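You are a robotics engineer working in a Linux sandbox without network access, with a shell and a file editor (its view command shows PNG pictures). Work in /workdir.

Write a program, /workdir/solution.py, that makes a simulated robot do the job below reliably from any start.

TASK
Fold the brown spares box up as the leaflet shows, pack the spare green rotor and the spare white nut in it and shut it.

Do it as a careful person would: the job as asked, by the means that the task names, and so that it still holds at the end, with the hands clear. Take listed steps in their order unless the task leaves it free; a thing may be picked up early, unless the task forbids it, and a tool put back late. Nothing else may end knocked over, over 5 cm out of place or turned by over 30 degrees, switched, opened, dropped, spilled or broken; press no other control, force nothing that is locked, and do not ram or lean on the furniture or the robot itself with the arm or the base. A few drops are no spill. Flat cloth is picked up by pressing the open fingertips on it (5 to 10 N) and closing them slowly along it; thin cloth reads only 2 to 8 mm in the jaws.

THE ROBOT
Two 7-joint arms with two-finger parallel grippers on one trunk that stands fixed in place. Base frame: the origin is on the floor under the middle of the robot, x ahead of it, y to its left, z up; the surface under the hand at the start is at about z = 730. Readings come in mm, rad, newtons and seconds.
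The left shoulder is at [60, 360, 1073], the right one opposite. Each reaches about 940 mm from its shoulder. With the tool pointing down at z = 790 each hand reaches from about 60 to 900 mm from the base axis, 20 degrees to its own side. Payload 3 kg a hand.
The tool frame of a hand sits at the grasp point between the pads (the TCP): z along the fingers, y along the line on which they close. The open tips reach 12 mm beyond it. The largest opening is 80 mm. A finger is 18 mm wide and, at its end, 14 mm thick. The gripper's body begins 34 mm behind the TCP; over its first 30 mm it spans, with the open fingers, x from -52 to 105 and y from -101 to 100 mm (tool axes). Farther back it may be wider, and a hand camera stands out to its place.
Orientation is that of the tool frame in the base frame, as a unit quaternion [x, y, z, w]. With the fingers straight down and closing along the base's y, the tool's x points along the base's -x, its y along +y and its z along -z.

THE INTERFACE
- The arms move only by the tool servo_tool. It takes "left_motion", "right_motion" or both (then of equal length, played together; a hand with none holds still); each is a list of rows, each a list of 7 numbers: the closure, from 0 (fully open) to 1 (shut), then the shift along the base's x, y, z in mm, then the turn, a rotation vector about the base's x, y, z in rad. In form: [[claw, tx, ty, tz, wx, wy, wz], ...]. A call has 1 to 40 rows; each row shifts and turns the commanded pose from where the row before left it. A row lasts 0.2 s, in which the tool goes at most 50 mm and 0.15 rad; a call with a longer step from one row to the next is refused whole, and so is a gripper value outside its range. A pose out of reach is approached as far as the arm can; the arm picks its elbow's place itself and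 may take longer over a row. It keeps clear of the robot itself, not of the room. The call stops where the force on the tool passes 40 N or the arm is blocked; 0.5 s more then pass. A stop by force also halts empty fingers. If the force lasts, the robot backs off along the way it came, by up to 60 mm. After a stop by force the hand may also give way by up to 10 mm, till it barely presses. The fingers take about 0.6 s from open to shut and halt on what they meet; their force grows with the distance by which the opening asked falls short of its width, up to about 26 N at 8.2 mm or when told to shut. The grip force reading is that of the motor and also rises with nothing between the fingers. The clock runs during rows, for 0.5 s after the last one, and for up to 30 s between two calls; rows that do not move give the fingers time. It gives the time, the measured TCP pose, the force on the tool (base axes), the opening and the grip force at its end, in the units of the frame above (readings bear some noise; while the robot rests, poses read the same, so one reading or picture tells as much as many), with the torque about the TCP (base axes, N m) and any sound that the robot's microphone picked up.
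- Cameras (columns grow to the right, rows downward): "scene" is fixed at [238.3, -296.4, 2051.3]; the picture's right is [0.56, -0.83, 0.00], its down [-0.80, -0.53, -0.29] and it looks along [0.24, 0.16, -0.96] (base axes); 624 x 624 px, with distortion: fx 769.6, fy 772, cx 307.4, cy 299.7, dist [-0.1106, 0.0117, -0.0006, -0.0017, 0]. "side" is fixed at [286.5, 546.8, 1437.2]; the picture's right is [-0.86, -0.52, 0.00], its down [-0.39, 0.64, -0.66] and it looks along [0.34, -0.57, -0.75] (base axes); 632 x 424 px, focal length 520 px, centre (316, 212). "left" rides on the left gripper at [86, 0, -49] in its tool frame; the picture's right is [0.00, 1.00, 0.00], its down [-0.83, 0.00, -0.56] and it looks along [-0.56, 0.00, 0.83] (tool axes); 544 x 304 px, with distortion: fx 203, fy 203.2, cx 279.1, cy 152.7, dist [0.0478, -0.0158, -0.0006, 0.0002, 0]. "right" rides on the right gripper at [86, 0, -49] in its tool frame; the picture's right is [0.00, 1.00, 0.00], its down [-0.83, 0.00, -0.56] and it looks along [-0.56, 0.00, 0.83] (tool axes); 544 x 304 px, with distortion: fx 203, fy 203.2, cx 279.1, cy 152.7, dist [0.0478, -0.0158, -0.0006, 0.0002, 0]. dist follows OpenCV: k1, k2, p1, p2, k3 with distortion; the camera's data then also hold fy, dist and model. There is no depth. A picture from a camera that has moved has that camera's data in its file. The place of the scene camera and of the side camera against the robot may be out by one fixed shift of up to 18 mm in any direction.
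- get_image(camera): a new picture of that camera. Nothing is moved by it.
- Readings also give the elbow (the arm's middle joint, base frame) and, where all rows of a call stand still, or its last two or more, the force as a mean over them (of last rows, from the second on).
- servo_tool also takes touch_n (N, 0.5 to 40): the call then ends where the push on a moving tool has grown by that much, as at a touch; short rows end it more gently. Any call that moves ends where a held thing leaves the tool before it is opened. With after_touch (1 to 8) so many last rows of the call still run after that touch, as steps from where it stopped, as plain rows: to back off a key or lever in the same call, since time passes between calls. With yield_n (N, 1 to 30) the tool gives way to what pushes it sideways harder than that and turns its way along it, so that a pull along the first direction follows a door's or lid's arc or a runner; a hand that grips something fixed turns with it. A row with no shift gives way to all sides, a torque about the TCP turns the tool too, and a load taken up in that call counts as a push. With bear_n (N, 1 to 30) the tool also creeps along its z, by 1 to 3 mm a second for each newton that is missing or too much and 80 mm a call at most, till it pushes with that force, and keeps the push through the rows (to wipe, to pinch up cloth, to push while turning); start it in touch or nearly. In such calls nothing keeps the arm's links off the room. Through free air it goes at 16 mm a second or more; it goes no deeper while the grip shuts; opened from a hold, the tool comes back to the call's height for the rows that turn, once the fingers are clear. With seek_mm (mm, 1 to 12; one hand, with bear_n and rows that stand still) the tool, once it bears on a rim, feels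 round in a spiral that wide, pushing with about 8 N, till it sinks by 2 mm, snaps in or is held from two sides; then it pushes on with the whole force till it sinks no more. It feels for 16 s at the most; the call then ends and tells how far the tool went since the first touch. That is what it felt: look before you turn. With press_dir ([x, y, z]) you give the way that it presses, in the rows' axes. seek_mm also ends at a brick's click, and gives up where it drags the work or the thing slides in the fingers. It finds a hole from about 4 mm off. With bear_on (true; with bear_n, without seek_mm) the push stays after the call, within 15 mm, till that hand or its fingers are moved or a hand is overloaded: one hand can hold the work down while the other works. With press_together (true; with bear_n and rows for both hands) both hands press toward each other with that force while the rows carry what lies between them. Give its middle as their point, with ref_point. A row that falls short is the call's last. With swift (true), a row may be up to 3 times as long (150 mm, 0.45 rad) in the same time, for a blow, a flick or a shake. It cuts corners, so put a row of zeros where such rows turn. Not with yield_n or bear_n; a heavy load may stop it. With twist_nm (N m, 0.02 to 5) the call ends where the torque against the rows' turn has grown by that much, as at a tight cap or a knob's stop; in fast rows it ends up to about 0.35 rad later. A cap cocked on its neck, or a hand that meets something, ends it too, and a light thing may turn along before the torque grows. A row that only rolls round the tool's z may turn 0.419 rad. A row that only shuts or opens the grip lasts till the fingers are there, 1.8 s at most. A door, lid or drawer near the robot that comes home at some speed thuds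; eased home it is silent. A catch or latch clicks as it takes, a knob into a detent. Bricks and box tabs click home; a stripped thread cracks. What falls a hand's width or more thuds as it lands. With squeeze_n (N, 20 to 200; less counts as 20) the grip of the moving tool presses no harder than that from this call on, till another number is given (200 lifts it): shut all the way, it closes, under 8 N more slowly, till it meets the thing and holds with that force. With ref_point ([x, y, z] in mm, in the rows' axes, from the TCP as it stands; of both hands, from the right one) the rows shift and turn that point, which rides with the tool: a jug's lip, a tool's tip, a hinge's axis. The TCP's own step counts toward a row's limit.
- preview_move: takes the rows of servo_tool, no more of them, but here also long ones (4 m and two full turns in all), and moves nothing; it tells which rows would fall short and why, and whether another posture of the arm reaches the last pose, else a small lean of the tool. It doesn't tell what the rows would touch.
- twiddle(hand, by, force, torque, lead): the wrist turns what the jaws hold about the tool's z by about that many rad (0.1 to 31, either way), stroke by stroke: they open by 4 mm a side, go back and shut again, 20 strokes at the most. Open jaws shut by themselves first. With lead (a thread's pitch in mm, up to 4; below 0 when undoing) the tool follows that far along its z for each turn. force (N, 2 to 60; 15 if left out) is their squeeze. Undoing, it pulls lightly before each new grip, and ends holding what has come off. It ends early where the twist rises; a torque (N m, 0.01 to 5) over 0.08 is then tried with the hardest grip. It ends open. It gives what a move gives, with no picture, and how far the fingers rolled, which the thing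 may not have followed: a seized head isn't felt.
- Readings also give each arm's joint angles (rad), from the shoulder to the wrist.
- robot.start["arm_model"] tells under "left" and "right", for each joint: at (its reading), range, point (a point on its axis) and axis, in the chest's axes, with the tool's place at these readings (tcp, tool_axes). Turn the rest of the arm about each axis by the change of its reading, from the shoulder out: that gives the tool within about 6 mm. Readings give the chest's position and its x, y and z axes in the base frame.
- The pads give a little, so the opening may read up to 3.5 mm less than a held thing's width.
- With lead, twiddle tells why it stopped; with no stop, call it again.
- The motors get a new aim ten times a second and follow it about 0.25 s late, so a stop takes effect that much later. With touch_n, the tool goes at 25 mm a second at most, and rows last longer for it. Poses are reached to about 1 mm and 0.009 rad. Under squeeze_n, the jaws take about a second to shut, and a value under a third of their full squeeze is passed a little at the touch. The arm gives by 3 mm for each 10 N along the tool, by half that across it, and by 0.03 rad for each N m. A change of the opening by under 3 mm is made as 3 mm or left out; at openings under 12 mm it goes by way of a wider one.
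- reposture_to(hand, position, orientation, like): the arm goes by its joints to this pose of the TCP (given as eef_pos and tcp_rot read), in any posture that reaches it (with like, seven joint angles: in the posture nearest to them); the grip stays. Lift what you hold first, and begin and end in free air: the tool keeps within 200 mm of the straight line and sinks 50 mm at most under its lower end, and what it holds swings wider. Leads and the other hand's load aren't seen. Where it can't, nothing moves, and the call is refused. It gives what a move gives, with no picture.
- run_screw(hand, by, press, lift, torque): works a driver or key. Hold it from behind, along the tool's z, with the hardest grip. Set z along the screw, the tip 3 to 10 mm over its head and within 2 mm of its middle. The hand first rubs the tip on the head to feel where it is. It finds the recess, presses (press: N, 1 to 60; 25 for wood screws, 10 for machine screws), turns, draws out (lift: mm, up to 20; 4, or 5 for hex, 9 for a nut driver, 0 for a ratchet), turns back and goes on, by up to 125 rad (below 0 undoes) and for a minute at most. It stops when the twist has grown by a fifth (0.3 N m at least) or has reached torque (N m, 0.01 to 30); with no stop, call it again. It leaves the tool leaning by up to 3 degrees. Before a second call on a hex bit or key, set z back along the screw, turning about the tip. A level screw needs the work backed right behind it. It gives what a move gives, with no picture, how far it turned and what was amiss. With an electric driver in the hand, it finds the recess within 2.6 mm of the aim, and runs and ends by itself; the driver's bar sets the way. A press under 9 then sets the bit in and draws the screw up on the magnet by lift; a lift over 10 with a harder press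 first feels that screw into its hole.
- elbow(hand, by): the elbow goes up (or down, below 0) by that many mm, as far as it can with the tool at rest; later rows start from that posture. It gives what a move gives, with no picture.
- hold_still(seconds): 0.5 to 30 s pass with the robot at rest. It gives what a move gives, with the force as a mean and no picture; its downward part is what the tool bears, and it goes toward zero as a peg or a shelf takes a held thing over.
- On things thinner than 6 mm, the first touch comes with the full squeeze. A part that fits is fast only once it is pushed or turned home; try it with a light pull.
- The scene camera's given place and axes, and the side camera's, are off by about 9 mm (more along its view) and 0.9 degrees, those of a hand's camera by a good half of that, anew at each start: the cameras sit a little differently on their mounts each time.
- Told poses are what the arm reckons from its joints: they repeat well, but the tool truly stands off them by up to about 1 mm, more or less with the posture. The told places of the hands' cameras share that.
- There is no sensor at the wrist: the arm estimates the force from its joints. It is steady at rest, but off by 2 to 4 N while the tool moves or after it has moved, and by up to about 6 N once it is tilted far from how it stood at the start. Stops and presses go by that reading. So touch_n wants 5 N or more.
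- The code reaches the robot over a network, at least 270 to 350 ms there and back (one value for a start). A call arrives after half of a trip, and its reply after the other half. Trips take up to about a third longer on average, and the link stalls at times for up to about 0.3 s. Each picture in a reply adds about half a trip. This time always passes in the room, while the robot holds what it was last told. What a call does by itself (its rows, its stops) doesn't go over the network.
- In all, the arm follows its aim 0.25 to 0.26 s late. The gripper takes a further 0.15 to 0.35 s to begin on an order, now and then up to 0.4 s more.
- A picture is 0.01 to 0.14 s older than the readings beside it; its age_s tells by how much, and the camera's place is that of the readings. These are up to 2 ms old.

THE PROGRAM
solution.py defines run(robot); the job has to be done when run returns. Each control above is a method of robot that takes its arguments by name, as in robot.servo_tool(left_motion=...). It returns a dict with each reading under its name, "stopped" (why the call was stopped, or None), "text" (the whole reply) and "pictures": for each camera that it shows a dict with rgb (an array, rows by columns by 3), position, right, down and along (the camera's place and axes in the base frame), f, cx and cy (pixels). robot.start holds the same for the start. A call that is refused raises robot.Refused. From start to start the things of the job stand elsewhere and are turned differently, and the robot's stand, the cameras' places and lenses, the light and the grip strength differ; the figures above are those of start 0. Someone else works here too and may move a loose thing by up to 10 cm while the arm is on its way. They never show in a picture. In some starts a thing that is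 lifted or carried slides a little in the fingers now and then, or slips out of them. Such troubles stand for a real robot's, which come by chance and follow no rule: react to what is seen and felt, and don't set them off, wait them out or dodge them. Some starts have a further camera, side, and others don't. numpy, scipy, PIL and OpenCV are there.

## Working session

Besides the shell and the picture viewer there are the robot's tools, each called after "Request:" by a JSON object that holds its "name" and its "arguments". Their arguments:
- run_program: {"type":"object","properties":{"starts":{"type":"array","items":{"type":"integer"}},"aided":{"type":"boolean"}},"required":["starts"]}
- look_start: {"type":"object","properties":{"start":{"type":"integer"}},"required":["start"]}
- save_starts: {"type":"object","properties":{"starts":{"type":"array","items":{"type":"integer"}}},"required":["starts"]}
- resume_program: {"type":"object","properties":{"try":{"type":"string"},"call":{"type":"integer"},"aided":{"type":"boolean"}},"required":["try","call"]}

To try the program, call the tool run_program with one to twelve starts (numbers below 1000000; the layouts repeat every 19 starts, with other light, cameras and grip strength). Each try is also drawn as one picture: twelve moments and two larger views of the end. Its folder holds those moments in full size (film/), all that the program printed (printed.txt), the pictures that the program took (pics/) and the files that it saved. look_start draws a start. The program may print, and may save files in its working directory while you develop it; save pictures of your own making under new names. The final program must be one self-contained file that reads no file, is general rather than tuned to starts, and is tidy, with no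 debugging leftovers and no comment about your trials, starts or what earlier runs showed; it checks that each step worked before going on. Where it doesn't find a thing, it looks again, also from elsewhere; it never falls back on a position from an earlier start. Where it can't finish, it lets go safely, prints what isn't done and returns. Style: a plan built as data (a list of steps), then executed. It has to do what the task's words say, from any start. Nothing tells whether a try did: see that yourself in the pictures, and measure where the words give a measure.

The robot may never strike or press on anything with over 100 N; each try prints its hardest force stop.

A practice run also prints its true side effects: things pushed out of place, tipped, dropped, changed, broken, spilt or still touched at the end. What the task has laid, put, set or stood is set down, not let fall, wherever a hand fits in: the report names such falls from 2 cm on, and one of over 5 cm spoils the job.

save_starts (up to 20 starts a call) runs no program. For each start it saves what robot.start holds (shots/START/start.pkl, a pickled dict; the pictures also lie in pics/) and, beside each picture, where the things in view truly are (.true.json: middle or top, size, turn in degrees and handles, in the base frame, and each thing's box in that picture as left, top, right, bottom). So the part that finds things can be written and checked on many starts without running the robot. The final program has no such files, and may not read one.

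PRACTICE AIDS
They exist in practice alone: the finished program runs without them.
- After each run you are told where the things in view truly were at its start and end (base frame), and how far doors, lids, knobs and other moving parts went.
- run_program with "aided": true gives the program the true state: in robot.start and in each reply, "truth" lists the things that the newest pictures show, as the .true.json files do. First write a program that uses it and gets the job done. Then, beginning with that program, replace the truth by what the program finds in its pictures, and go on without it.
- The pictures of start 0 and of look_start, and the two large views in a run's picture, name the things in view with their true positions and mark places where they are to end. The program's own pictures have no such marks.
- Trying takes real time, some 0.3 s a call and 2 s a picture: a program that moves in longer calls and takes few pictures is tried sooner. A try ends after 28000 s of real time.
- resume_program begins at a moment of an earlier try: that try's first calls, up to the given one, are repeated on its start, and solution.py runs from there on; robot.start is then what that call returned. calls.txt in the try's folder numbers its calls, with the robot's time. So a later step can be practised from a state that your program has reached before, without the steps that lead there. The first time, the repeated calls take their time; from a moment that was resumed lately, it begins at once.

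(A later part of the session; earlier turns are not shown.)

```bash
cd /workdir && cat src/c_vision.py; cat src/dev.py src/t.py src/x_aided.py src/x_dev.py B; cat my/V my/S my/G my/C
```

```text
# ----------------------------------------------------------------------------------------------- the eyes

Edges = namedtuple('Edges', 'pixels normals weights strength')
Room = namedtuple('Room', 'nearest points')
MOUNT_SPREAD = np.array([3, 3, 7, 0.35, 0.35, 0.35])
AREA_WEIGHT = 0.015
GOOD_FIT = 0.65


class View:
    """A hand camera's picture. Colours are log ratios against the card's own, so that light and cast drop out."""

    def __init__(self, picture, mount, card_colour=(0, 0)):
        self.picture, self.mount = picture, mount
        self.axes = np.array([picture['right'], picture['down'], picture['along']], float)
        red, self.shade, blue = cv2.split(np.log(cv2.GaussianBlur(picture['rgb'].astype('f4'), (0, 0), 0.8) + 2))
        self.red, self.yellow = (cv2.GaussianBlur(ratio, (0, 0), 1.0) - float(card)
                                 for ratio, card in zip((red - self.shade, self.shade - blue), card_colour))
        rows, columns = np.indices(red.shape)
        fingers = (rows > picture['cy'] + 0.2 * picture['f']) & (abs(columns - picture['cx']) > 0.3 * picture['f'])
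        self.clear = (~fingers).astype('f4')
        self.brown = ((self.red > -0.06) & (self.yellow < 0.5)).astype('f4')
        self.card = self.brown * (self.yellow > -0.08) * np.clip(1.3 - (self.red - 0.53 * self.yellow) / 0.07, 0, 1)
        self.evidence = (2 * self.card - 1) * self.clear

    @property
    def eye(self):
        return self.picture['position'] + self.mount[:3] @ self.axes

    def project(self, points, mount=None):
        mount = self.mount if mount is None else mount
        tilt = cv2.Rodrigues(np.radians(mount[3:]))[0]
        local = ((points - self.picture['position']) @ self.axes.T - mount[:3]) @ tilt
        x, y = (np.clip(local[..., axis] / np.maximum(local[..., 2], 1), -1.5, 1.5) for axis in (0, 1))
        k1, k2, p1, p2, k3 = self.picture.get('dist', np.zeros(5))
        r2 = x * x + y * y
        swell = 1 + r2 * (k1 + r2 * (k2 + r2 * k3))
        x, y = x * swell + 2 * p1 * x * y + p2 * (r2 + 2 * x * x), y * swell + 2 * p2 * x * y + p1 * (r2 + 2 * y * y)
        return np.stack([self.picture['cx'] + self.picture['f'] * x,
                         self.picture['cy'] + self.picture.get('fy', self.picture['f']) * y], -1)

    @staticmethod
    def read(image, pixels):
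        """The image's values at a table of pixels, and 0 outside it."""
        return cv2.remap(image, pixels.astype('f4'), None, cv2.INTER_LINEAR)

    def edges(self, box, reach):
        """The box's rim in the picture, with the strength of the picture's edge at each pixel across it."""
        pixels, ahead, outside = (self.project(box.place(RIM.point + step, self.eye))
                                  for step in (0, RIM.along, RIM.out))
        normals = (ahead - pixels) @ [[0, 1], [-1, 0]]
        lengths = np.linalg.norm(normals, axis=1) + 1e-9
        normals *= (np.sign(np.sum(normals * (outside - pixels), 1)) / lengths)[:, None]
        across = pixels[:, None] + normals[:, None] * np.arange(-reach - 1, reach + 2)[:, None]
        shade, card = self.read(self.shade, across), self.read(self.card, across)
        strength = abs(shade[:, 2:] - shade[:, :-2]) / 0.3 + np.maximum(0, card[:, :-2] - card[:, 2:])
        seen = box.shows(self.eye) * (self.read(self.clear, across).min(1) > 0.99)
        return Edges(pixels, normals, seen * lengths, strength)

    def card_covered(self, box):
        """The pixels of card that the box covers, less those of anything else."""
        covered = np.zeros(self.card.shape, 'u1')
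        for panel, spin, shift in zip(PANELS.values(), *box.frames()):
            corners = self.project(np.array(panel.outline) @ spin[:, :2].T + shift)
            cv2.fillPoly(covered, [np.round(8 * corners).astype('i4')], 1, shift=3)
        return float(self.evidence[covered > 0].sum())


def table_grid(xs, ys, z=TABLE_Z):
    return np.stack(np.meshgrid(xs, ys, [z], indexing='ij'), -1)[:, :, 0]


def card_colour(views):
    """The commonest warm colour in the middle of the table: card is far more even than wood."""
    grid = table_grid(np.arange(420, 660, 4), np.arange(-120, 300, 4))
    red, yellow, clear = np.hstack([[view.read(image, view.project(grid)).ravel()
                                     for image in (view.red, view.yellow, view.clear)] for view in views])
    middles = np.arange(0, 0.6, 0.005)
    counts = np.histogram2d(red, yellow, 2 * [np.append(middles, 0.6) - 0.0025], weights=clear)[0]
    peak = np.unravel_index(cv2.GaussianBlur(counts, (0, 0), 1.5).argmax(), counts.shape)
    return middles[list(peak)]


def match_area(views, box):
    """Shift and turn the box, in ever finer steps, till its panels cover most card and least of all else."""
    def covered(trial):
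        return sum(view.card_covered(trial) for view in views)

    evidence = [cv2.GaussianBlur(view.evidence, (0, 0), 2) for view in views]
    for step, count in ((16, 10), (6, 3)):
        steps, best = step * np.arange(-count, count + 1), []
        shifts = table_grid(steps, steps, 0).reshape(-1, 1, 3)
        for yaw in steps / 4:
            points = box.moved(0, 0, yaw).place(RIM.point - 6 * RIM.out)[::3] + shifts
            scores = sum(view.read(image, view.project(points)).sum(1) for view, image in zip(views, evidence))
            best.append((scores.max(), *shifts[scores.argmax(), 0, :2], yaw))
        box = max(box, box.moved(*max(best)[1:]), key=covered)
    for move in 2 * ((3, 0, 0), (0, 3, 0), (0, 0, 0.7)):
        box = max((box.moved(*count * np.array(move)) for count in range(-10, 11)), key=covered)
    return box


def match_edges(views, box, reaches, mounts=()):
    """Draw the box's rim onto the nearest edges; the camera mounts given are corrected along with it."""
    def trial(view, change):
        for index, mount in enumerate(mounts):
            if mount is view.mount:
                return mount + change[3 + 6 * index:9 + 6 * index]
        return view.mount

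    def misfit(change):
        moved, gaps = box.moved(*change[:3]), []
        for view, (found, normals, weights) in zip(views, matches):
            pixels = view.project(moved.place(RIM.point, view.eye), trial(view, change))
            gaps.append(weights * np.sum((pixels - found) * normals, 1))
        priors = [(mount + change[3 + 6 * index:9 + 6 * index]) / MOUNT_SPREAD for index, mount in enumerate(mounts)]
        return np.concatenate([np.arctan(np.concatenate(gaps)), *priors])

    for reach in reaches:
        matches, offsets = [], np.arange(-reach, reach + 1)
        for view in views:
            pixels, normals, weights, strength = view.edges(box, reach)
            liking = (strength * (1 - 0.5 * (offsets / reach) ** 2) + 1e-6) ** 8
            near = liking * (abs(offsets - offsets[liking.argmax(1), None]) <= 1)
            found = pixels + normals * (near @ offsets / near.sum(1))[:, None]
            matches.append((found, normals, np.sqrt(weights) * np.clip(strength.max(1) - 0.2, 0, 1) * 2 / reach))
        change = least_squares(misfit, np.zeros(3 + 6 * len(mounts)), max_nfev=6).x
        box = box.moved(*change[:3])
        for index, mount in enumerate(mounts):
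            mount += change[3 + 6 * index:9 + 6 * index]
    return box


def support(views, box):
    """How well the box explains the pictures: its rim lies on edges and its panels on card."""
    total = 0
    for view in views:
        edges = view.edges(box, 1)
        strength = np.minimum((edges.strength * (0.7, 1, 0.7)).max(1), 1)
        total += edges.weights @ (strength - 0.4) + AREA_WEIGHT * view.card_covered(box)
    return total


def match_folds(views, box, names, turns):
    """Try these turns on each fold in turn; a panel is also turned with the next one kept in its heading."""
    moves = [{name: 1} for name in names]
    moves += [{parent: 1, name: -1} for name in names for parent in names
              if PANELS[name].parent == parent and PANELS[name].outward == PANELS[parent].outward]
    for move in moves:
        trials = [(box.folded({name: box.angles[name] + sign * by for name, sign in move.items()}), abs(by))
                  for by in turns]
        box = max((trial for trial in trials if all(map(trial[0].possible, move))),
                  key=lambda trial: support(views, trial[0]) - 0.01 * trial[1])[0]
    return box


def fit_box(views, box, expected):
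    """Fit the box from its folds as they were and as they should be now, and take the better fit."""
    fits = []
    for guess in (box, box.folded(expected))[:1 + bool(expected)]:
        guess = match_edges(views, match_area(views, guess), (8, 4))
        for turns in (range(-120, 121, 5), range(-24, 25, 4), range(-4, 5)):
            guess = match_edges(views, match_folds(views, guess, expected, turns), (3,))
        fits.append(guess)
    return max(fits, key=lambda fit: support(views, fit))


def fit_quality(views, box):
    """The share of the rim that lies on an edge, or 0 if little of it is in view."""
    edges = [view.edges(box, 2) for view in views]
    weights, strength = np.hstack([(edge.weights, edge.strength.max(1)) for edge in edges])
    return weights @ (strength > 0.45) / max(weights.sum(), 60)


def ring(image, radius):
    """For each pixel, twelve values on a circle round it."""
    return np.array([np.roll(image, (round(radius * cos(a)), round(radius * sin(a))), (0, 1))
                     for a in range(0, 360, 30)])


def rotor_likeness(view, pixels):
    """A dark hole with green all round it."""
    green = view.read(((view.red < -0.15) & (view.yellow > 0.25)).astype('f4'), pixels)
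    shade = view.read(view.shade, pixels)
    hole = np.clip(np.median(ring(shade, 8), 0) - shade, 0, 1)
    return cv2.GaussianBlur(ring(green, 10).min(0) * hole, (0, 0), 1.2) / 0.2


def nut_likeness(view, pixels):
    """A small colourless disc that is lighter than all round it."""
    plain = view.read(((abs(view.red + 0.16) < 0.12) & (view.yellow < -0.1)).astype('f4'), pixels)
    blue, clear = view.read(view.shade - view.yellow, pixels), view.read(view.clear, pixels)
    inner = ring(blue, 8)
    contrast = np.clip(inner.min(0) - ring(blue, 20), 0, 0.7).mean(0)
    alone = np.clip(5 * (inner.mean(0) - ring(cv2.dilate(blue, np.ones((9, 9))), 25).max(0)), 0, 1)
    score = ring(plain, 6).mean(0) * ring(clear, 20).min(0) * np.minimum(contrast, alone)
    return cv2.GaussianBlur(score, (0, 0), 2) / 0.3


def spot(view, likeness, middle, reach):
    """The likeliest place within so many mm (x, y) of the middle and at its height, if it is likely at all."""
    xs, ys = (np.arange(centre - half - 30, centre + half + 30) for centre, half in zip(middle, reach))
    grid = table_grid(xs, ys, middle[2])
    scores = likeness(view, view.project(grid))[30:-30, 30:-30]
    return grid[30:-30, 30:-30].reshape(-1, 3)[scores.argmax()] if scores.max() > 1 else None


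class Eyes:
    """The hand cameras, what has been learnt about their mounts and colours, and a map of what is in the way."""

    CELL, CORNER = 4, np.array([100, -500])

    def __init__(self, arms):
        self.arms = arms
        self.mounts, self.colours, self.depths = {}, {}, None

    def view(self, hand, picture=None):
        return View(picture or self.arms.picture(hand), self.mounts[hand], self.colours[hand])

    def calibrate(self, rounds, searched):
        """The flat blank, seen by each hand from two sides, shows how each camera sits on its mount."""
        for hand in HANDS:
            self.mounts[hand] = np.zeros(6)
            self.colours[hand] = card_colour([View(pictures[hand], self.mounts[hand]) for pictures in rounds])
        views = [self.view(hand, pictures[hand]) for pictures in rounds for hand in HANDS]
        box = match_edges(views, match_area(views, searched), (10, 6, 4, 2, 2), list(self.mounts.values()))
        self.chart(views)
        return box if min(fit_quality(views[:2], box), fit_quality(views[2:], box)) > GOOD_FIT else None

    def chart(self, views):
        """How deep each place lies in something that is neither table nor card; below 0, how far clear of it."""
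        grid = table_grid(*[corner + self.CELL * np.arange(320) for corner in self.CORNER])
        blocked = np.any([view.read(view.clear * (1 - view.brown), view.project(grid)) > 0.5 for view in views], 0)
        blocked = cv2.morphologyEx(blocked.astype('u1'), cv2.MORPH_OPEN, np.ones((3, 3)))
        inside, outside = (cv2.distanceTransform(image, cv2.DIST_L2, 3) for image in (blocked, 1 - blocked))
        self.depths = self.CELL * (inside - outside)

    def crowding(self, room, box):
        """By how many mm a step would be short of room or of reach with the box here; below 0, what it has to spare."""
        cells = np.clip(np.round((box.to_base(room.points)[:, :2] - self.CORNER) / self.CELL).astype(int), 0, 319)
        overreach = max(room.nearest - box.x, box.x - 612, -35 - box.y, box.y - 120, box.x + 0.6 * box.y - 648)
        return max(self.depths[tuple(cells.T)].max(), overreach)


def room(nearest, *patches):
    """How near to the robot a step can be done, and the patches (u from, u to, v from, v to) it needs free."""
    grids = [table_grid(np.linspace(*patch[:2], 25), np.linspace(*patch[2:], 25), 0) for patch in patches]
    return Room(nearest, np.reshape(grids, (-1, 3)))


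# ---- development harness (never part of the final program)
import sys, pickle, traceback
sys.path.insert(0,'/workdir')
import kin, card
SH={'near side':'LS','far side':'RS','near front ear':'LF','far front ear':'RF','near back ear':'LB','far back ear':'RB','front wall':'FW','wall top':'WT','inner wall':'IW','back wall':'BW','lid':'LID','near wing':'LW','far wing':'RW','flap':'FL'}
TN={n:'brown spares box '+n.replace('near','left').replace('far','right').replace(' wing',' lid wing').replace('flap','lid flap') for n in SH}
def I(v): return ','.join(str(int(round(x))) for x in v)
def log(*a):
    with open('log.txt','a') as f: f.write(' '.join(map(str,a))+'\n')
class Dev:
    truth={}; F={}; told={}; job=None; n=0; pics=[]
    arms={h:kin.Arm(pickle.load(open('/workdir/shots/0/start.pkl','rb')),h) for h in HANDS}
def note(r):
    for t in r.get('truth') or []: Dev.truth[t['name']]=t
def true_box():
    b=Dev.truth.get('brown spares box')
    if not b: return None
    yaw=[b['yaw']]
    for n,o in (('near side',90),('far side',-90),('front wall',180),('back wall',0)):
        if TN[n] in Dev.truth:
            a=Dev.truth[TN[n]]['axis']; y=(np.degrees(np.arctan2(a[1],a[0]))-o+180)%360-180
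            if abs(y-b['yaw'])<0.9: yaw.append(y)
    return Box(*b['centre'][:2],float(np.mean(yaw)),{n:Dev.truth[TN[n]]['now'] for n in SH if TN[n] in Dev.truth})
class Spy:
    def __init__(s,robot):
        s.r=robot; s.start={**{k:v for k,v in pickle.load(open('/workdir/shots/0/start.pkl','rb')).items() if k in('arm_model','chest position')},**robot.start}; s.Refused=getattr(robot,'Refused',Exception); note(robot.start)
    def get_image(s,camera):
        r=s.r.get_image(camera=camera); note(r); return r
    def elbow(s,**k):
        r=s.r.elbow(**k); note(r); log('  elbow',k,I(r[k['hand']+'_elbow'])); return r
    def hold_still(s,**k):
        r=s.r.hold_still(**k); note(r); return r
    def reposture_to(s,**k):
        r=s.r.reposture_to(**k); note(r); log('  reposture'); return r
    def servo_tool(s,**k):
        r=s.r.servo_tool(**k); note(r); job=Dev.job
        box=job.box or Box(0,0,0); o=''
        where=[f for f in traceback.extract_stack()[:-1] if f.name not in('go','go_both','play','servo','recover','<listcomp>')][-1]
        for h in HANDS:
            if h+'_motion' not in k:
                F=turn('z',-box.yaw).apply(r[h+'_force'])
                if np.linalg.norm(F-Dev.F.get(h,0))>4: o+=f' ({h[0]} F {I(F)})'; Dev.F[h]=F
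                continue
            Dev.F[h]=turn('z',-box.yaw).apply(r[h+'_force'])
            aim=job.arms.aim[h].position+np.sum(np.array(k[h+'_motion'])[:,1:4],0); p=np.array(r[h+'_eef_pos']); Z=turn('z',-box.yaw); w=r[h+'_gripper_width']
            o+=f" {h[0].upper()} {I(box.from_base(p))} e {I(Z.apply(p-aim))} F {I(Z.apply(r[h+'_force']))}"+(f" w{w:.1f}" if 0.3<w<79 else '')
        extra=[l.replace(' (the readings are from after the stop); the commanded pose is now the measured one','').replace('out of reach, approached as far as the arm can','OOR')[:110] for l in r['text'].split('\n') if not l.startswith(('t:','left_','right_','chest ','left joints allow','stops so far','hardest press','right joints allow'))]
        t=true_box(); a=''
        if t:
            for n,v in t.angles.items():
                if abs(v-Dev.told.get(n,0))>=1.5: Dev.told[n]=v; a+=f' {SH[n]}={v:.0f}'
            d=box.from_base(t.origin)[:2]; b=Dev.truth['brown spares box']; st=f" box={I(d)} y{t.yaw-box.yaw:.0f}"+(f" t{b['tilt']}" if b['tilt'] else '')
            if job.box and (np.abs(d).max()>1.6 or abs(t.yaw-box.yaw)>0.9 or b['tilt']): a+=st
            for h in HANDS:
                c=card.clearance({SH[n]:v for n,v in t.angles.items()},t.from_base(r[h+'_eef_pos']),(turn('z',-t.yaw)*Rotation.from_quat(r[h+'_tcp_rot'])).as_matrix(),r[h+'_gripper_width'],0)
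                a+=''.join(f" {h[0].upper()}:{n}{v:.0f}" for n,v in c.items() if not n.startswith(('tip','fing')))
        g,n=kin.arm_gap(Dev.arms,{h:r[h+'_joint angles'] for h in HANDS})
        if g<28: a+=f' GAP {n}{g:.0f}'
        for h in HANDS:
            if r[h+'_elbow'][1]<-425: a+=f" ELBOW{r[h+'_elbow'][1]:.0f}"
        log(f"[{r['t']:.0f}] {where.name}",o,*extra,'|'+a)
        with open('data.pkl','ab') as f: pickle.dump(({k:v for k,v in r.items() if k not in('pictures','text')},{h+'':job.arms.aim[h].position for h in HANDS},where.name),f)
        return r
def keep(pics,tag,box=None,**more):
    Dev.n+=1; t=true_box()
    pickle.dump(dict(**more,pics=pics,tag=tag,truth=dict(Dev.truth),true=t and (t.x,t.y,t.yaw,t.angles),guess=box and (box.x,box.y,box.yaw,box.angles)),open(f'look{Dev.n:02d}.pkl','wb'))
def run(robot):
    job=resumed(robot,'126_start62')
    job.box=job.box.folded({'front wall':90,'wall top':90,'inner wall':90,'near side':90,'far side':90,'near front ear':90,'far front ear':90,'near back ear':90,'far back ear':90})
    job.arms.clicks=2
    log('== spoil')
    job.pin('right', (0, -86, 51), own('right', 10), force=15)
    way=[tip(p,own('left')) for p in ((55,55,35),(55,100,35),(56,103,35),(55,60,35),(55,60,90))]
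    job.reach('left',way[0])
    job.go('left',*way[1:],step=10)
    job.look({})
    play(job,5)
class Eyes:
    def track(s,pics,box,expected):
        keep(pics,Dev.tag,box); return true_box()
    def find(s,job,spare):
        name={'rotor':'spare green rotor','nut':'spare white nut'}[spare.name]; P=[]
        c=np.array(Dev.truth[name]['centre'])
        for p in ([510,-200,960.],[c[0],c[1],870.])[spare.name=='nut':]:
            job.arms.fly('right',Pose(np.array(p),picking(p),80)); P.append(job.arms.picture('right'))
        keep(P,spare.name,job.box); return np.array(Dev.truth[name]['centre'])
SURVEY=[{'left':((470,230,950),0),'right':((500,-100,950),0)},{'left':((520,320,960),-90),'right':((520,-150,950),90)}]
def survey(job):
    pics=[]
    for view in SURVEY:
        for h,(p,yaw) in view.items(): job.arms.fly(h,Pose(np.array(p,float),tool(yaw),80))
        pics+=[job.arms.picture(h) for h in HANDS]
    keep(pics,'survey'); job.box=true_box()
HOMES={(541,-29):(490,20),(505,-36):(490,20),(641,-45):(580,0)}
STEPS=[('square',square_up,()),('square',square_up,()),('far side',fold_side,(FAR,)),('near side',fold_side,(NEAR,)),('front ears',turn_front_ears,()),('front wall',roll_front_wall,()),
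 ('back ears',turn_back_ears,()),('far wing',fold_wing,(FAR,)),('near wing',fold_wing,(NEAR,)),('flap',fold_flap,()),('rotor',pack,(ROTOR,)),('nut',pack,(NUT,)),('back wall',raise_back_wall,()),('shut',shut_lid,())]
def play_steps(job,steps,tries=2):
    for name,act,args in steps:
        for k in range(tries):
            log('==',name); Dev.tag=name; bad=False
            try: act(job,*args)
            except Trouble as t: log('TROUBLE',str(t)[:80]); bad=True
            job.stand_back(); job.look()
            log('  ->',' '.join(f'{SH[n]}={v:.0f}' for n,v in job.box.angles.items() if abs(v)>2),f'at {job.box.x:.0f},{job.box.y:.0f} y{job.box.yaw:.1f} clicks {job.arms.clicks}')
            if not bad: break
        else: return
def resumed(robot):
    job=Job(Spy(robot)); Dev.job=job; Dev.tag='resume'
    for c in ('scene','left','right'): job.arms.picture(c)
    job.box=true_box(); job.home=Box(job.box.x,job.box.y,0); return job

# ---- dev hooks
_run=run; _init=Job.__init__; _cal=Eyes.calibrate; _fit=fit_box; _carry=carry_out; _spot=spot; _slide=slide
def _i(s,robot): _init(s,robot); Dev.job=s
Job.__init__=_i
def errs(b,names=()):
    t=true_box()
    if b is None: return 'NONE'
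    o=f'at {b.x:.0f},{b.y:.0f} y{b.yaw:.1f}'
    if t: o+=f' err {b.x-t.x:.1f},{b.y-t.y:.1f},{b.yaw-t.yaw:.1f}'
    return o+''.join(f' {SH[n]}={b.angles[n]:.0f}'+(f'({t.angles[n]:.0f})' if t else '') for n in names)
def _c(s,rounds,searched):
    b=_cal(s,rounds,searched); keep([p[h] for p in rounds for h in HANDS],'survey'); log('>> survey',errs(b))
    pickle.dump((s.mounts,s.colours,s.depths),open('eyes.pkl','wb')); return b
Eyes.calibrate=_c
def fit_box(views,box,expected):
    b=_fit(views,box,expected); keep([v.picture for v in views],Dev.tag,box,expected=expected,fit=(b.x,b.y,b.yaw,b.angles))
    log('>>',errs(b,expected),f'q{fit_quality(views,b):.2f} clicks {Dev.job.arms.clicks}'); return b
def spot(view,likeness,middle,reach):
    p=_spot(view,likeness,middle,reach); n='rotor' if likeness is rotor_likeness else 'nut'
    t=Dev.truth.get({'rotor':'spare green rotor','nut':'spare white nut'}[n]); keep([view.picture],'spot '+n,Dev.job.box,middle=middle,reach=reach,found=p)
    log('>> spot',n,None if p is None else I(p[:2]),I(t['centre']) if t else ''); return p
def slide(job,home):
    log(f'== slide to {home.x},{home.y}',[round(float(job.eyes.crowding(r,home))) for r in (SIDE_ROOM,FRONT_ROOM,BACK_ROOM,FAR_WING_ROOM,NEAR_WING_ROOM)]); _slide(job,home)
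def carry_out(job,steps):
    Dev.tag=steps[0].name; log('==',Dev.tag); _carry(job,steps)
def print(*a): log('!!',*a); sys.stdout.write(' '.join(map(str,a))+'\n')
def resumed(robot,tr):
    import glob
    job=Job(Spy(robot)); Dev.tag='resume'
    job.eyes.mounts,job.eyes.colours,job.eyes.depths=pickle.load(open(glob.glob(f'/workdir/runs/{tr}*/eyes.pkl')[0],'rb'))
    pickle.dump((job.eyes.mounts,job.eyes.colours,job.eyes.depths),open('eyes.pkl','wb'))
    for c in ('scene','left','right'): job.arms.picture(c)
    job.box=true_box(); return job
def play(job,first,last=None):
    steps=PLAN[first:]
    try:
        for k in range(len(PLAN[first:last])): carry_out(job,steps[k:])
    except Trouble as t: print('END',t)
def run(robot): _run(Spy(robot))
#!/bin/bash
cd /workdir && python3 build.py a_head b_arms c_vision d_steps e_plan dev x_dev "$@" && python3 -c "import solution"
#!/usr/bin/env python3
# troubles, stops and large vision errors of runs with this prefix
import sys,glob,re
for d in sorted(glob.glob(f'/workdir/runs/{sys.argv[1]}*')):
    o=[]; step=''; worst=0
    for l in open(d+'/log.txt'):
        l=l.strip()
        if l.startswith('== slide'): o.append('slide')
        elif l.startswith('=='): step=l[3:].replace(' the ',' ')[:14]
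        elif l.startswith('>> spot'):
            if 'None' in l: o.append(l[3:18])
        elif l.startswith('>>'):
            m=re.search(r'err (\S+),(\S+),(\S+)',l)
            if not m: continue
            e=(float(m[1])**2+float(m[2])**2)**.5; worst=max(worst,e)
            bad=[x[0] for x in re.finditer(r'(\w+)=(-?\d+)\((-?\d+)\)',l) if abs(int(x[2])-int(x[3]))>12 and x[1] not in('WT','IW') and int(x[3])>-20]
            if e>3.5 or bad: o.append(f'{step}: err {m[1]},{m[2]} '+' '.join(bad))
        elif l.startswith('!!'): o.append(step+': '+re.sub(r'While trying to [^:]*:','',l)[3:60])
        elif l.startswith('['):
            t,w=l.split()[:2]
            m=re.search(r'stopped in row \d+ \((\w+) hand\): (?:the force on the tool passed its limit at (\d+)|(?!the force on the tool changed)(.{20}))',l)
            if m: o.append(f'{t}{w}:STOP {m[1][0]}{m[2] or m[3]}')
            o+=[f'{t}{w}:{k}' for k in ('OOR','thud','leant') if k in l]
            if w=='roll_to' and ' t' in l: o.append(re.search(r' w[\d.]+|$',l)[0].strip())
    print(d.split('/')[-1],f'worst {worst:.1f} |',' | '.join(o))
#!/usr/bin/env python3
# summary of the newest n runs (or those matching a pattern); only steps with something to note unless -a
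import sys,glob,os,re
a=[x for x in sys.argv[1:] if x!='-a'] or ['1']
ds=sorted(glob.glob('/workdir/runs/*'),key=lambda d:(d.split('/')[-1][:3],os.path.getmtime(d)))
ds=ds[-int(a[0]):] if len(a[0])<3 else [d for d in ds if d.split('/')[-1].startswith(a[0])]
for d in ds:
    print(d.split('/')[-1]); out=[['survey']]
    for l in open(d+'/log.txt'):
        l=l.strip()
        if l.startswith('== slide'): out[-1].append(l[3:])
        elif l.startswith('=='): out.append([l[3:].replace(' the ',' ')[:18]])
        elif l.startswith('>> spot'):
            if 'None' in l: out[-1].append(l[3:])
        elif l.startswith('>>'): out[-1].append(l[3:].replace('clicks ','c').replace('at ','@'))
        elif l.startswith('!!'): out[-1].append(re.sub(r'While trying to [^:]*:','',l)[:70])
        elif l.startswith('['):
            t,w=l.split()[:2]
            m=re.search(r'stopped in row \d+ \((\w+) hand\): (?:the force on the tool passed its limit at (\d+)|(?!the force on the tool changed)(.{30}))',l)
            if m: out[-1].append(f'{t}{w}:STOP {m[1][0]}{m[2] or m[3]}')
            for k in ('OOR','thud','leant'):
                if k in l: out[-1].append(f'{t}{w}:{k}')
    for o in out:
        if '-a' in sys.argv or len(o)>2 or o is out[-1]: print('  ',' | '.join(o)[:int(os.environ.get('C',400))])
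#!/bin/bash
# my/G try from-pattern [lines]: shortened log
d=$(ls -d /workdir/runs/$1* | tail -1)
awk -v p="$2" '$0~p{f=1} f' $d/log.txt | grep -v "reposture\|engage\|stand_back\|lift_off" | sed -E 's/_front_wall(_over)?//; s/_inner_wall//; s/stopped in row ([0-9]+) \((.)[a-z]* hand\): the force on the tool passed its limit at/STOP\1\2/; s/ [LR]:body-[A-Z]+-?[0-9]+//g' | sed -n "${3:-1,60}p" | cut -c1-${C:-160}
#!/bin/bash
# call number of the last call that ended at or before time $1 in try $2
d=$(ls -d /workdir/runs/${2:-*}* | tail -1); awk -v t=$1 '$2<=t+0.6{l=$0} END{print l}' $d/calls.txt
```

```bash
cd /workdir && sed -n 255,297p runs/133_start77/calls.txt | tr '\n' ';' | sed 's/servo_tool/S/g; s/reposture_to/R/g; s/get_image/I/g'; echo; echo; sed -n 270,380p runs/133_start78/calls.txt | tr '\n' ';' | sed 's/servo_tool/S/g; s/reposture_to/R/g; s/get_image/I/g'; ls runs/133_start77/pics | tail -n 30 | tr '\n' ' '; ./B
```

```text
255 602.8 s S;256 606.7 s R;257 608.4 s R;258 610.0 s S;259 610.4 s I;260 610.9 s I;261 615.2 s R;262 615.6 s I;263 618.5 s R;264 618.9 s I;265 620.2 s R;266 625.7 s S;267 628.4 s S;268 630.8 s S;269 633.7 s S;270 639.5 s S;271 642.3 s S;272 644.5 s S;273 646.7 s S;274 650.5 s R;275 652.7 s R;276 654.9 s S;277 655.3 s I;278 655.7 s I;279 658.7 s R;280 661.0 s S;281 662.8 s S;282 665.4 s S;283 672.2 s S;284 674.8 s S;285 678.8 s S;286 681.2 s S;287 682.9 s S;288 685.1 s S;289 687.2 s S;290 688.3 s S;291 690.2 s S;292 692.2 s S;293 693.7 s S;294 696.3 s R;295 698.6 s R;296 700.5 s S;297 700.9 s I;

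270 633.4 s I;271 637.1 s R;272 637.5 s I;273 639.1 s R;274 644.0 s S;275 646.7 s S;276 647.6 s S;277 648.7 s S;278 651.6 s S;279 654.3 s S;280 660.0 s S;281 662.5 s S;282 664.6 s S;283 666.1 s S;284 670.0 s R;285 671.4 s R;286 673.0 s S;287 673.4 s I;288 674.0 s I;289 677.0 s R;290 679.3 s S;291 681.1 s S;292 683.6 s S;293 690.3 s S;294 692.9 s S;295 696.1 s S;296 698.6 s S;297 700.3 s S;298 702.5 s S;299 704.6 s S;300 705.7 s S;301 707.6 s S;302 709.7 s S;303 711.2 s S;304 713.9 s R;305 716.0 s R;306 718.3 s S;307 718.7 s I;308 719.2 s I;309 726.7 s R;310 729.4 s S;311 732.3 s S;312 737.0 s S;313 739.0 s S;314 741.1 s S;315 743.6 s S;316 745.5 s S;317 746.8 s S;318 749.0 s S;319 751.3 s S;320 753.4 s S;321 755.0 s S;322 757.6 s R;323 760.3 s R;324 762.4 s S;325 762.8 s I;326 763.3 s I;327 769.0 s R;328 771.5 s S;329 774.5 s S;330 779.2 s S;331 781.3 s S;332 783.5 s S;333 786.0 s S;334 787.7 s S;335 789.9 s S;336 792.2 s S;337 794.3 s S;338 795.9 s S;339 798.5 s R;340 801.1 s R;341 803.0 s S;342 803.4 s I;343 804.0 s I;344 810.0 s R;345 812.5 s S;346 815.4 s S;347 820.2 s S;348 822.3 s S;349 824.4 s S;350 826.8 s S;351 828.5 s S;352 830.8 s S;353 833.1 s S;354 835.1 s S;355 836.7 s S;356 839.2 s R;357 841.9 s R;358 843.8 s S;359 844.1 s I;360 844.7 s I;361 851.2 s R;362 853.6 s S;363 856.5 s S;364 861.2 s S;365 863.3 s S;366 865.4 s S;367 867.9 s S;368 869.6 s S;369 871.9 s S;370 874.2 s S;371 876.3 s S;372 877.7 s S;373 880.3 s R;374 883.0 s R;375 885.1 s S;376 885.5 s I;377 886.1 s I;378 890.6 s S;305_right.json 305_right.png 307_right.json 307_right.png 309_right.json 309_right.png 323_left.json 323_left.png 324_right.json 324_right.png 345_left.json 345_left.png 346_right.json 346_right.png 365_left.json 365_left.png 366_right.json 366_right.png 379_left.json 379_left.png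 380_right.json 380_right.png 397_left.json 397_left.png 398_right.json 398_right.png 414_left.json 414_left.png 415_right.json 415_right.png 
```

Request:
{"name": "run_program", "arguments": {"starts": [77,78,74], "aided": true}}

```text
start 77: the program ran to its end; ended at 700 s after 296 calls; force stops 1, the hardest at 40 N; side effects: none; picture: runs/134_start77/film.png
truly, at the start (base frame, mm): brown spares box middle [505.0, -36.0, 731.0], turned -20.0 degrees; spare green rotor middle [533.0, -379.0, 746.0], turned 158.0 degrees; brown spares box inside top [505.0, -35.0, 733.0], turned -20.0 degrees; spare white nut middle [612.0, -325.0, 743.0], turned 128.0 degrees; brown spares box left back ear middle [429.0, 110.0, 731.0], turned to 0.0 degrees (shut 90.0, open 0.0); brown spares box back wall middle [543.0, 70.0, 731.0], turned to -0.0 degrees (shut 90.0, open 0.0); brown spares box left side middle [391.0, 4.0, 731.0], turned to 0.0 degrees (shut 90.0, open 0.0); brown spares box left lid wing middle [476.0, 212.0, 731.0], turned to 0.0 degrees (shut 90.0, open 0.0); brown spares box lid middle [579.0, 172.0, 731.0], turned to 0.0 degrees (shut 90.0, open 0.0); grey tray middle [563.0, -363.0, 735.0], turned 128.0 degrees; brown spares box right back ear middle [656.0, 29.0, 731.0], turned to 0.0 degrees (shut 90.0, open 0.0); brown spares box right side middle [618.0, -77.0, 731.0], turned to 0.0 degrees (shut 90.0, open 0.0); brown spares box right lid wing middle [684.0, 138.0, 731.0], turned to 0.0 degrees (shut 90.0, open 0.0); brown spares box front wall middle [467.0, -143.0, 731.0], turned to -0.0 degrees (shut 90.0, open 0.0); brown spares box left front ear middle [352.0, -104.0, 731.0], turned to -0.0 degrees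 (shut 90.0, open 0.0); brown spares box lid flap middle [613.0, 269.0, 731.0], turned to 0.0 degrees (shut 90.0, open 0.0)
truly, at the end (base frame, mm): brown spares box middle [531.0, 6.0, 731.0], turned -2.0 degrees; spare green rotor middle [497.0, 6.0, 745.0], turned -155.0 degrees; brown spares box inside top [531.0, 7.0, 733.0], turned -2.0 degrees; spare white nut middle [589.0, 6.0, 742.0], turned 154.0 degrees; brown spares box wall top middle [528.0, -80.0, 780.0], turned to 90.6 degrees (shut 90.0, open 0.0); brown spares box front wall middle [528.0, -84.0, 756.0], turned to 89.4 degrees (shut 90.0, open 0.0); brown spares box inner wall middle [528.0, -77.0, 756.0], turned to 88.6 degrees (shut 90.0, open 0.0); brown spares box lid flap middle [528.0, -73.0, 753.0], turned to 87.3 degrees (shut 90.0, open 0.0); brown spares box right front ear middle [596.0, -83.0, 756.0], turned to 89.6 degrees (shut 90.0, open 0.0); brown spares box left front ear middle [461.0, -78.0, 756.0], turned to 89.6 degrees (shut 90.0, open 0.0); brown spares box lid middle [532.0, 11.0, 776.0], turned to 92.8 degrees (shut 90.0, open 0.0); brown spares box right lid wing middle [623.0, 5.0, 757.0], turned to 91.1 degrees (shut 90.0, open 0.0); brown spares box right side middle [628.0, 2.0, 756.0], turned to 89.5 degrees (shut 90.0, open 0.0); brown spares box left lid wing middle [440.0, 12.0, 757.0], turned to 91.2 degrees (shut 90.0, open 0.0); brown spares box left side middle [435.0, 9.0, 756.0], turned to 89.5 degrees (shut 90.0, open 0.0); brown spares box back wall middle [535.0, 95.0, 756.0], turned to 89.5 degrees (shut 90.0, open 0.0)
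truly, parts that move: brown spares box left back ear turns from 90 (shut) to 0 (open) degrees: 0 at the start, -78.9 to 169.5 on the way, 89.8 at the end; brown spares box back wall turns from 90 (shut) to 0 (open) degrees: -0 at the start, -0.2 to 90.5 on the way, 89.5 at the end; brown spares box left side turns from 90 (shut) to 0 (open) degrees: 0 at the start, 0 to 161.6 on the way, 89.5 at the end; brown spares box left lid wing turns from 90 (shut) to 0 (open) degrees: 0 at the start, 0 to 172 on the way, 91.2 at the end; brown spares box lid turns from 90 (shut) to 0 (open) degrees: 0 at the start, -1.3 to 92.8 on the way, 92.8 at the end; brown spares box right back ear turns from 90 (shut) to 0 (open) degrees: 0 at the start, -77.1 to 168.2 on the way, 89.8 at the end; brown spares box right side turns from 90 (shut) to 0 (open) degrees: 0 at the start, 0 to 160.6 on the way, 89.5 at the end; brown spares box right lid wing turns from 90 (shut) to 0 (open) degrees: 0 at the start, 0 to 172 on the way, 91.1 at the end
The box is folded, packed and shut.

start 78: the program ran to its end; ended at 905 s after 377 calls; force stops 4, the hardest at 48 N; side effects: none; picture: runs/134_start78/film.png
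truly, at the start (base frame, mm): brown spares box middle [535.0, -1.0, 731.0], turned 5.0 degrees; spare green rotor middle [594.0, -282.0, 746.0], turned -38.0 degrees; brown spares box inside top [534.0, 1.0, 733.0], turned 5.0 degrees; spare white nut middle [504.0, -313.0, 743.0], turned -68.0 degrees; brown spares box right back ear middle [645.0, 121.0, 731.0], turned to 0.0 degrees (shut 90.0, open 0.0); brown spares box right lid wing middle [626.0, 232.0, 731.0], turned to 0.0 degrees (shut 90.0, open 0.0); brown spares box back wall middle [525.0, 112.0, 731.0], turned to -0.0 degrees (shut 90.0, open 0.0); brown spares box lid middle [516.0, 220.0, 731.0], turned to 0.0 degrees (shut 90.0, open 0.0); brown spares box right side middle [655.0, 9.0, 731.0], turned to 0.0 degrees (shut 90.0, open 0.0); spares box leaflet middle [851.0, -7.0, 863.0], turned -82.0 degrees; grey tray middle [561.0, -289.0, 735.0], turned -68.0 degrees; brown spares box lid flap middle [508.0, 323.0, 731.0], turned to 0.0 degrees (shut 90.0, open 0.0); brown spares box inner wall middle [548.0, -168.0, 731.0], turned to -0.0 degrees (shut 90.0, open 0.0); brown spares box left lid wing middle [406.0, 214.0, 731.0], turned to 0.0 degrees (shut 90.0, open 0.0); brown spares box left back ear middle [405.0, 101.0, 731.0], turned to 0.0 degrees (shut 90.0, open 0.0); brown spares box left front ear middle [424.0, -125.0, 731.0], turned to -0.0 degrees (shut 90.0, open 0.0)
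truly, at the end (base frame, mm): brown spares box middle [534.0, 12.0, 731.0], turned -7.0 degrees; spare green rotor middle [510.0, 8.0, 745.0], turned -34.0 degrees; brown spares box inside top [534.0, 13.0, 733.0], turned -7.0 degrees; spare white nut middle [591.0, 0.0, 742.0], turned -49.0 degrees; brown spares box wall top middle [524.0, -74.0, 780.0], turned to 88.3 degrees (shut 90.0, open 0.0); brown spares box front wall middle [524.0, -77.0, 756.0], turned to 89.4 degrees (shut 90.0, open 0.0); brown spares box inner wall middle [524.0, -70.0, 756.0], turned to 90.8 degrees (shut 90.0, open 0.0); brown spares box right front ear middle [591.0, -82.0, 756.0], turned to 89.6 degrees (shut 90.0, open 0.0); brown spares box left front ear middle [457.0, -66.0, 756.0], turned to 89.6 degrees (shut 90.0, open 0.0); brown spares box lid flap middle [541.0, 73.0, 949.0], turned to -6.0 degrees (shut 90.0, open 0.0); brown spares box right side middle [630.0, 0.0, 756.0], turned to 89.3 degrees (shut 90.0, open 0.0); grey tray middle [561.0, -289.0, 735.0], turned -68.0 degrees; brown spares box left side middle [438.0, 23.0, 756.0], turned to 89.2 degrees (shut 90.0, open 0.0); brown spares box right lid wing middle [635.0, 74.0, 847.0], turned to 87.7 degrees (shut 90.0, open 0.0); brown spares box lid middle [545.0, 103.0, 850.0], turned to 55.7 degrees (shut 90.0, open 0.0); brown spares box left lid wing middle [451.0, 96.0, 847.0], turned to 87.7 degrees (shut 90.0, open 0.0)
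truly, parts that move: brown spares box right back ear turns from 90 (shut) to 0 (open) degrees: 0 at the start, -78.2 to 168.9 on the way, 88.6 at the end; brown spares box right lid wing turns from 90 (shut) to 0 (open) degrees: 0 at the start, 0 to 172 on the way, 87.7 at the end; brown spares box back wall turns from 90 (shut) to 0 (open) degrees: -0 at the start, -0.2 to 90.5 on the way, 76.9 at the end; brown spares box lid turns from 90 (shut) to 0 (open) degrees: 0 at the start, -1.4 to 91.3 on the way, 55.7 at the end; brown spares box right side turns from 90 (shut) to 0 (open) degrees: 0 at the start, 0 to 160.9 on the way, 89.3 at the end; brown spares box lid flap turns from 90 (shut) to 0 (open) degrees: 0 at the start, -31.1 to 132.4 on the way, -6 at the end; brown spares box inner wall turns from 90 (shut) to 0 (open) degrees: -0 at the start, -0.9 to 117.9 on the way, 90.8 at the end; brown spares box left lid wing turns from 90 (shut) to 0 (open) degrees: 0 at the start, 0 to 172 on the way, 87.7 at the end
While trying to shut the lid: stopped in row 4 (left hand): the force on the tool passed its limit at 42 N (the readings are from after the stop); the commanded pose is now the measured one
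Stopped: could not shut the lid. Not done: shut the lid.

start 74: the program ran to its end; ended at 715 s after 308 calls; force stops 0; side effects: none; picture: runs/134_start74/film.png
truly, at the start (base frame, mm): brown spares box middle [509.0, 45.0, 731.0], turned -10.0 degrees; spare green rotor middle [492.0, -372.0, 746.0], turned -103.0 degrees; brown spares box inside top [510.0, 47.0, 733.0], turned -10.0 degrees; spare white nut middle [426.0, -303.0, 743.0], turned -133.0 degrees; grey tray middle [471.0, -345.0, 735.0], turned -133.0 degrees; brown spares box left side middle [390.0, 66.0, 731.0], turned to 0.0 degrees (shut 90.0, open 0.0); brown spares box left front ear middle [371.0, -48.0, 731.0], turned to -0.0 degrees (shut 90.0, open 0.0); brown spares box front wall middle [490.0, -66.0, 731.0], turned to -0.0 degrees (shut 90.0, open 0.0); brown spares box left back ear middle [410.0, 177.0, 731.0], turned to 0.0 degrees (shut 90.0, open 0.0); brown spares box wall top middle [486.0, -93.0, 731.0], turned to -0.0 degrees (shut 90.0, open 0.0); brown spares box back wall middle [528.0, 157.0, 731.0], turned to -0.0 degrees (shut 90.0, open 0.0); brown spares box inner wall middle [481.0, -120.0, 731.0], turned to -0.0 degrees (shut 90.0, open 0.0); brown spares box right side middle [628.0, 25.0, 731.0], turned to 0.0 degrees (shut 90.0, open 0.0); brown spares box right front ear middle [609.0, -88.0, 731.0], turned to -0.0 degrees (shut 90.0, open 0.0); brown spares box left lid wing middle [438.0, 285.0, 731.0], turned to 0.0 degrees (shut 90.0, open 0.0); brown spares box right back ear middle [647.0, 136.0, 731.0], turned to 0.0 degrees (shut 90.0, open 0.0)
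truly, at the end (base frame, mm): brown spares box middle [533.0, 2.0, 731.0], turned -2.0 degrees; spare green rotor middle [509.0, -4.0, 745.0], turned -63.0 degrees; brown spares box inside top [533.0, 4.0, 733.0], turned -2.0 degrees; spare white nut middle [589.0, 1.0, 742.0], turned -115.0 degrees; brown spares box wall top middle [530.0, -84.0, 780.0], turned to 89.3 degrees (shut 90.0, open 0.0); brown spares box front wall middle [530.0, -87.0, 756.0], turned to 89.4 degrees (shut 90.0, open 0.0); brown spares box inner wall middle [530.0, -80.0, 756.0], turned to 89.8 degrees (shut 90.0, open 0.0); brown spares box lid flap middle [530.0, -76.0, 756.0], turned to 87.9 degrees (shut 90.0, open 0.0); brown spares box right front ear middle [597.0, -86.0, 756.0], turned to 89.6 degrees (shut 90.0, open 0.0); brown spares box left front ear middle [462.0, -81.0, 756.0], turned to 89.6 degrees (shut 90.0, open 0.0); brown spares box lid middle [534.0, 8.0, 777.0], turned to 92.2 degrees (shut 90.0, open 0.0); brown spares box right lid wing middle [625.0, 1.0, 759.0], turned to 90.9 degrees (shut 90.0, open 0.0); brown spares box right side middle [630.0, -2.0, 756.0], turned to 89.3 degrees (shut 90.0, open 0.0); brown spares box left lid wing middle [442.0, 9.0, 759.0], turned to 91.0 degrees (shut 90.0, open 0.0); brown spares box left side middle [437.0, 6.0, 756.0], turned to 89.3 degrees (shut 90.0, open 0.0); brown spares box back wall middle [537.0, 92.0, 756.0], turned to 89.3 degrees (shut 90.0, open 0.0)
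truly, parts that move: brown spares box left side turns from 90 (shut) to 0 (open) degrees: 0 at the start, 0 to 161.6 on the way, 89.3 at the end; brown spares box left front ear turns from 90 (shut) to 0 (open) degrees: -0 at the start, -78.9 to 167.7 on the way, 89.6 at the end; brown spares box front wall turns from 90 (shut) to 0 (open) degrees: -0 at the start, -0 to 91.5 on the way, 89.4 at the end; brown spares box left back ear turns from 90 (shut) to 0 (open) degrees: 0 at the start, -78.9 to 170.2 on the way, 89.5 at the end; brown spares box wall top turns from 90 (shut) to 0 (open) degrees: -0 at the start, -1 to 90.8 on the way, 89.3 at the end; brown spares box back wall turns from 90 (shut) to 0 (open) degrees: -0 at the start, -0.2 to 90.5 on the way, 89.3 at the end; brown spares box inner wall turns from 90 (shut) to 0 (open) degrees: -0 at the start, -1.2 to 110.8 on the way, 89.8 at the end; brown spares box right side turns from 90 (shut) to 0 (open) degrees: 0 at the start, 0 to 160.9 on the way, 89.3 at the end
The box is folded, packed and shut.
```

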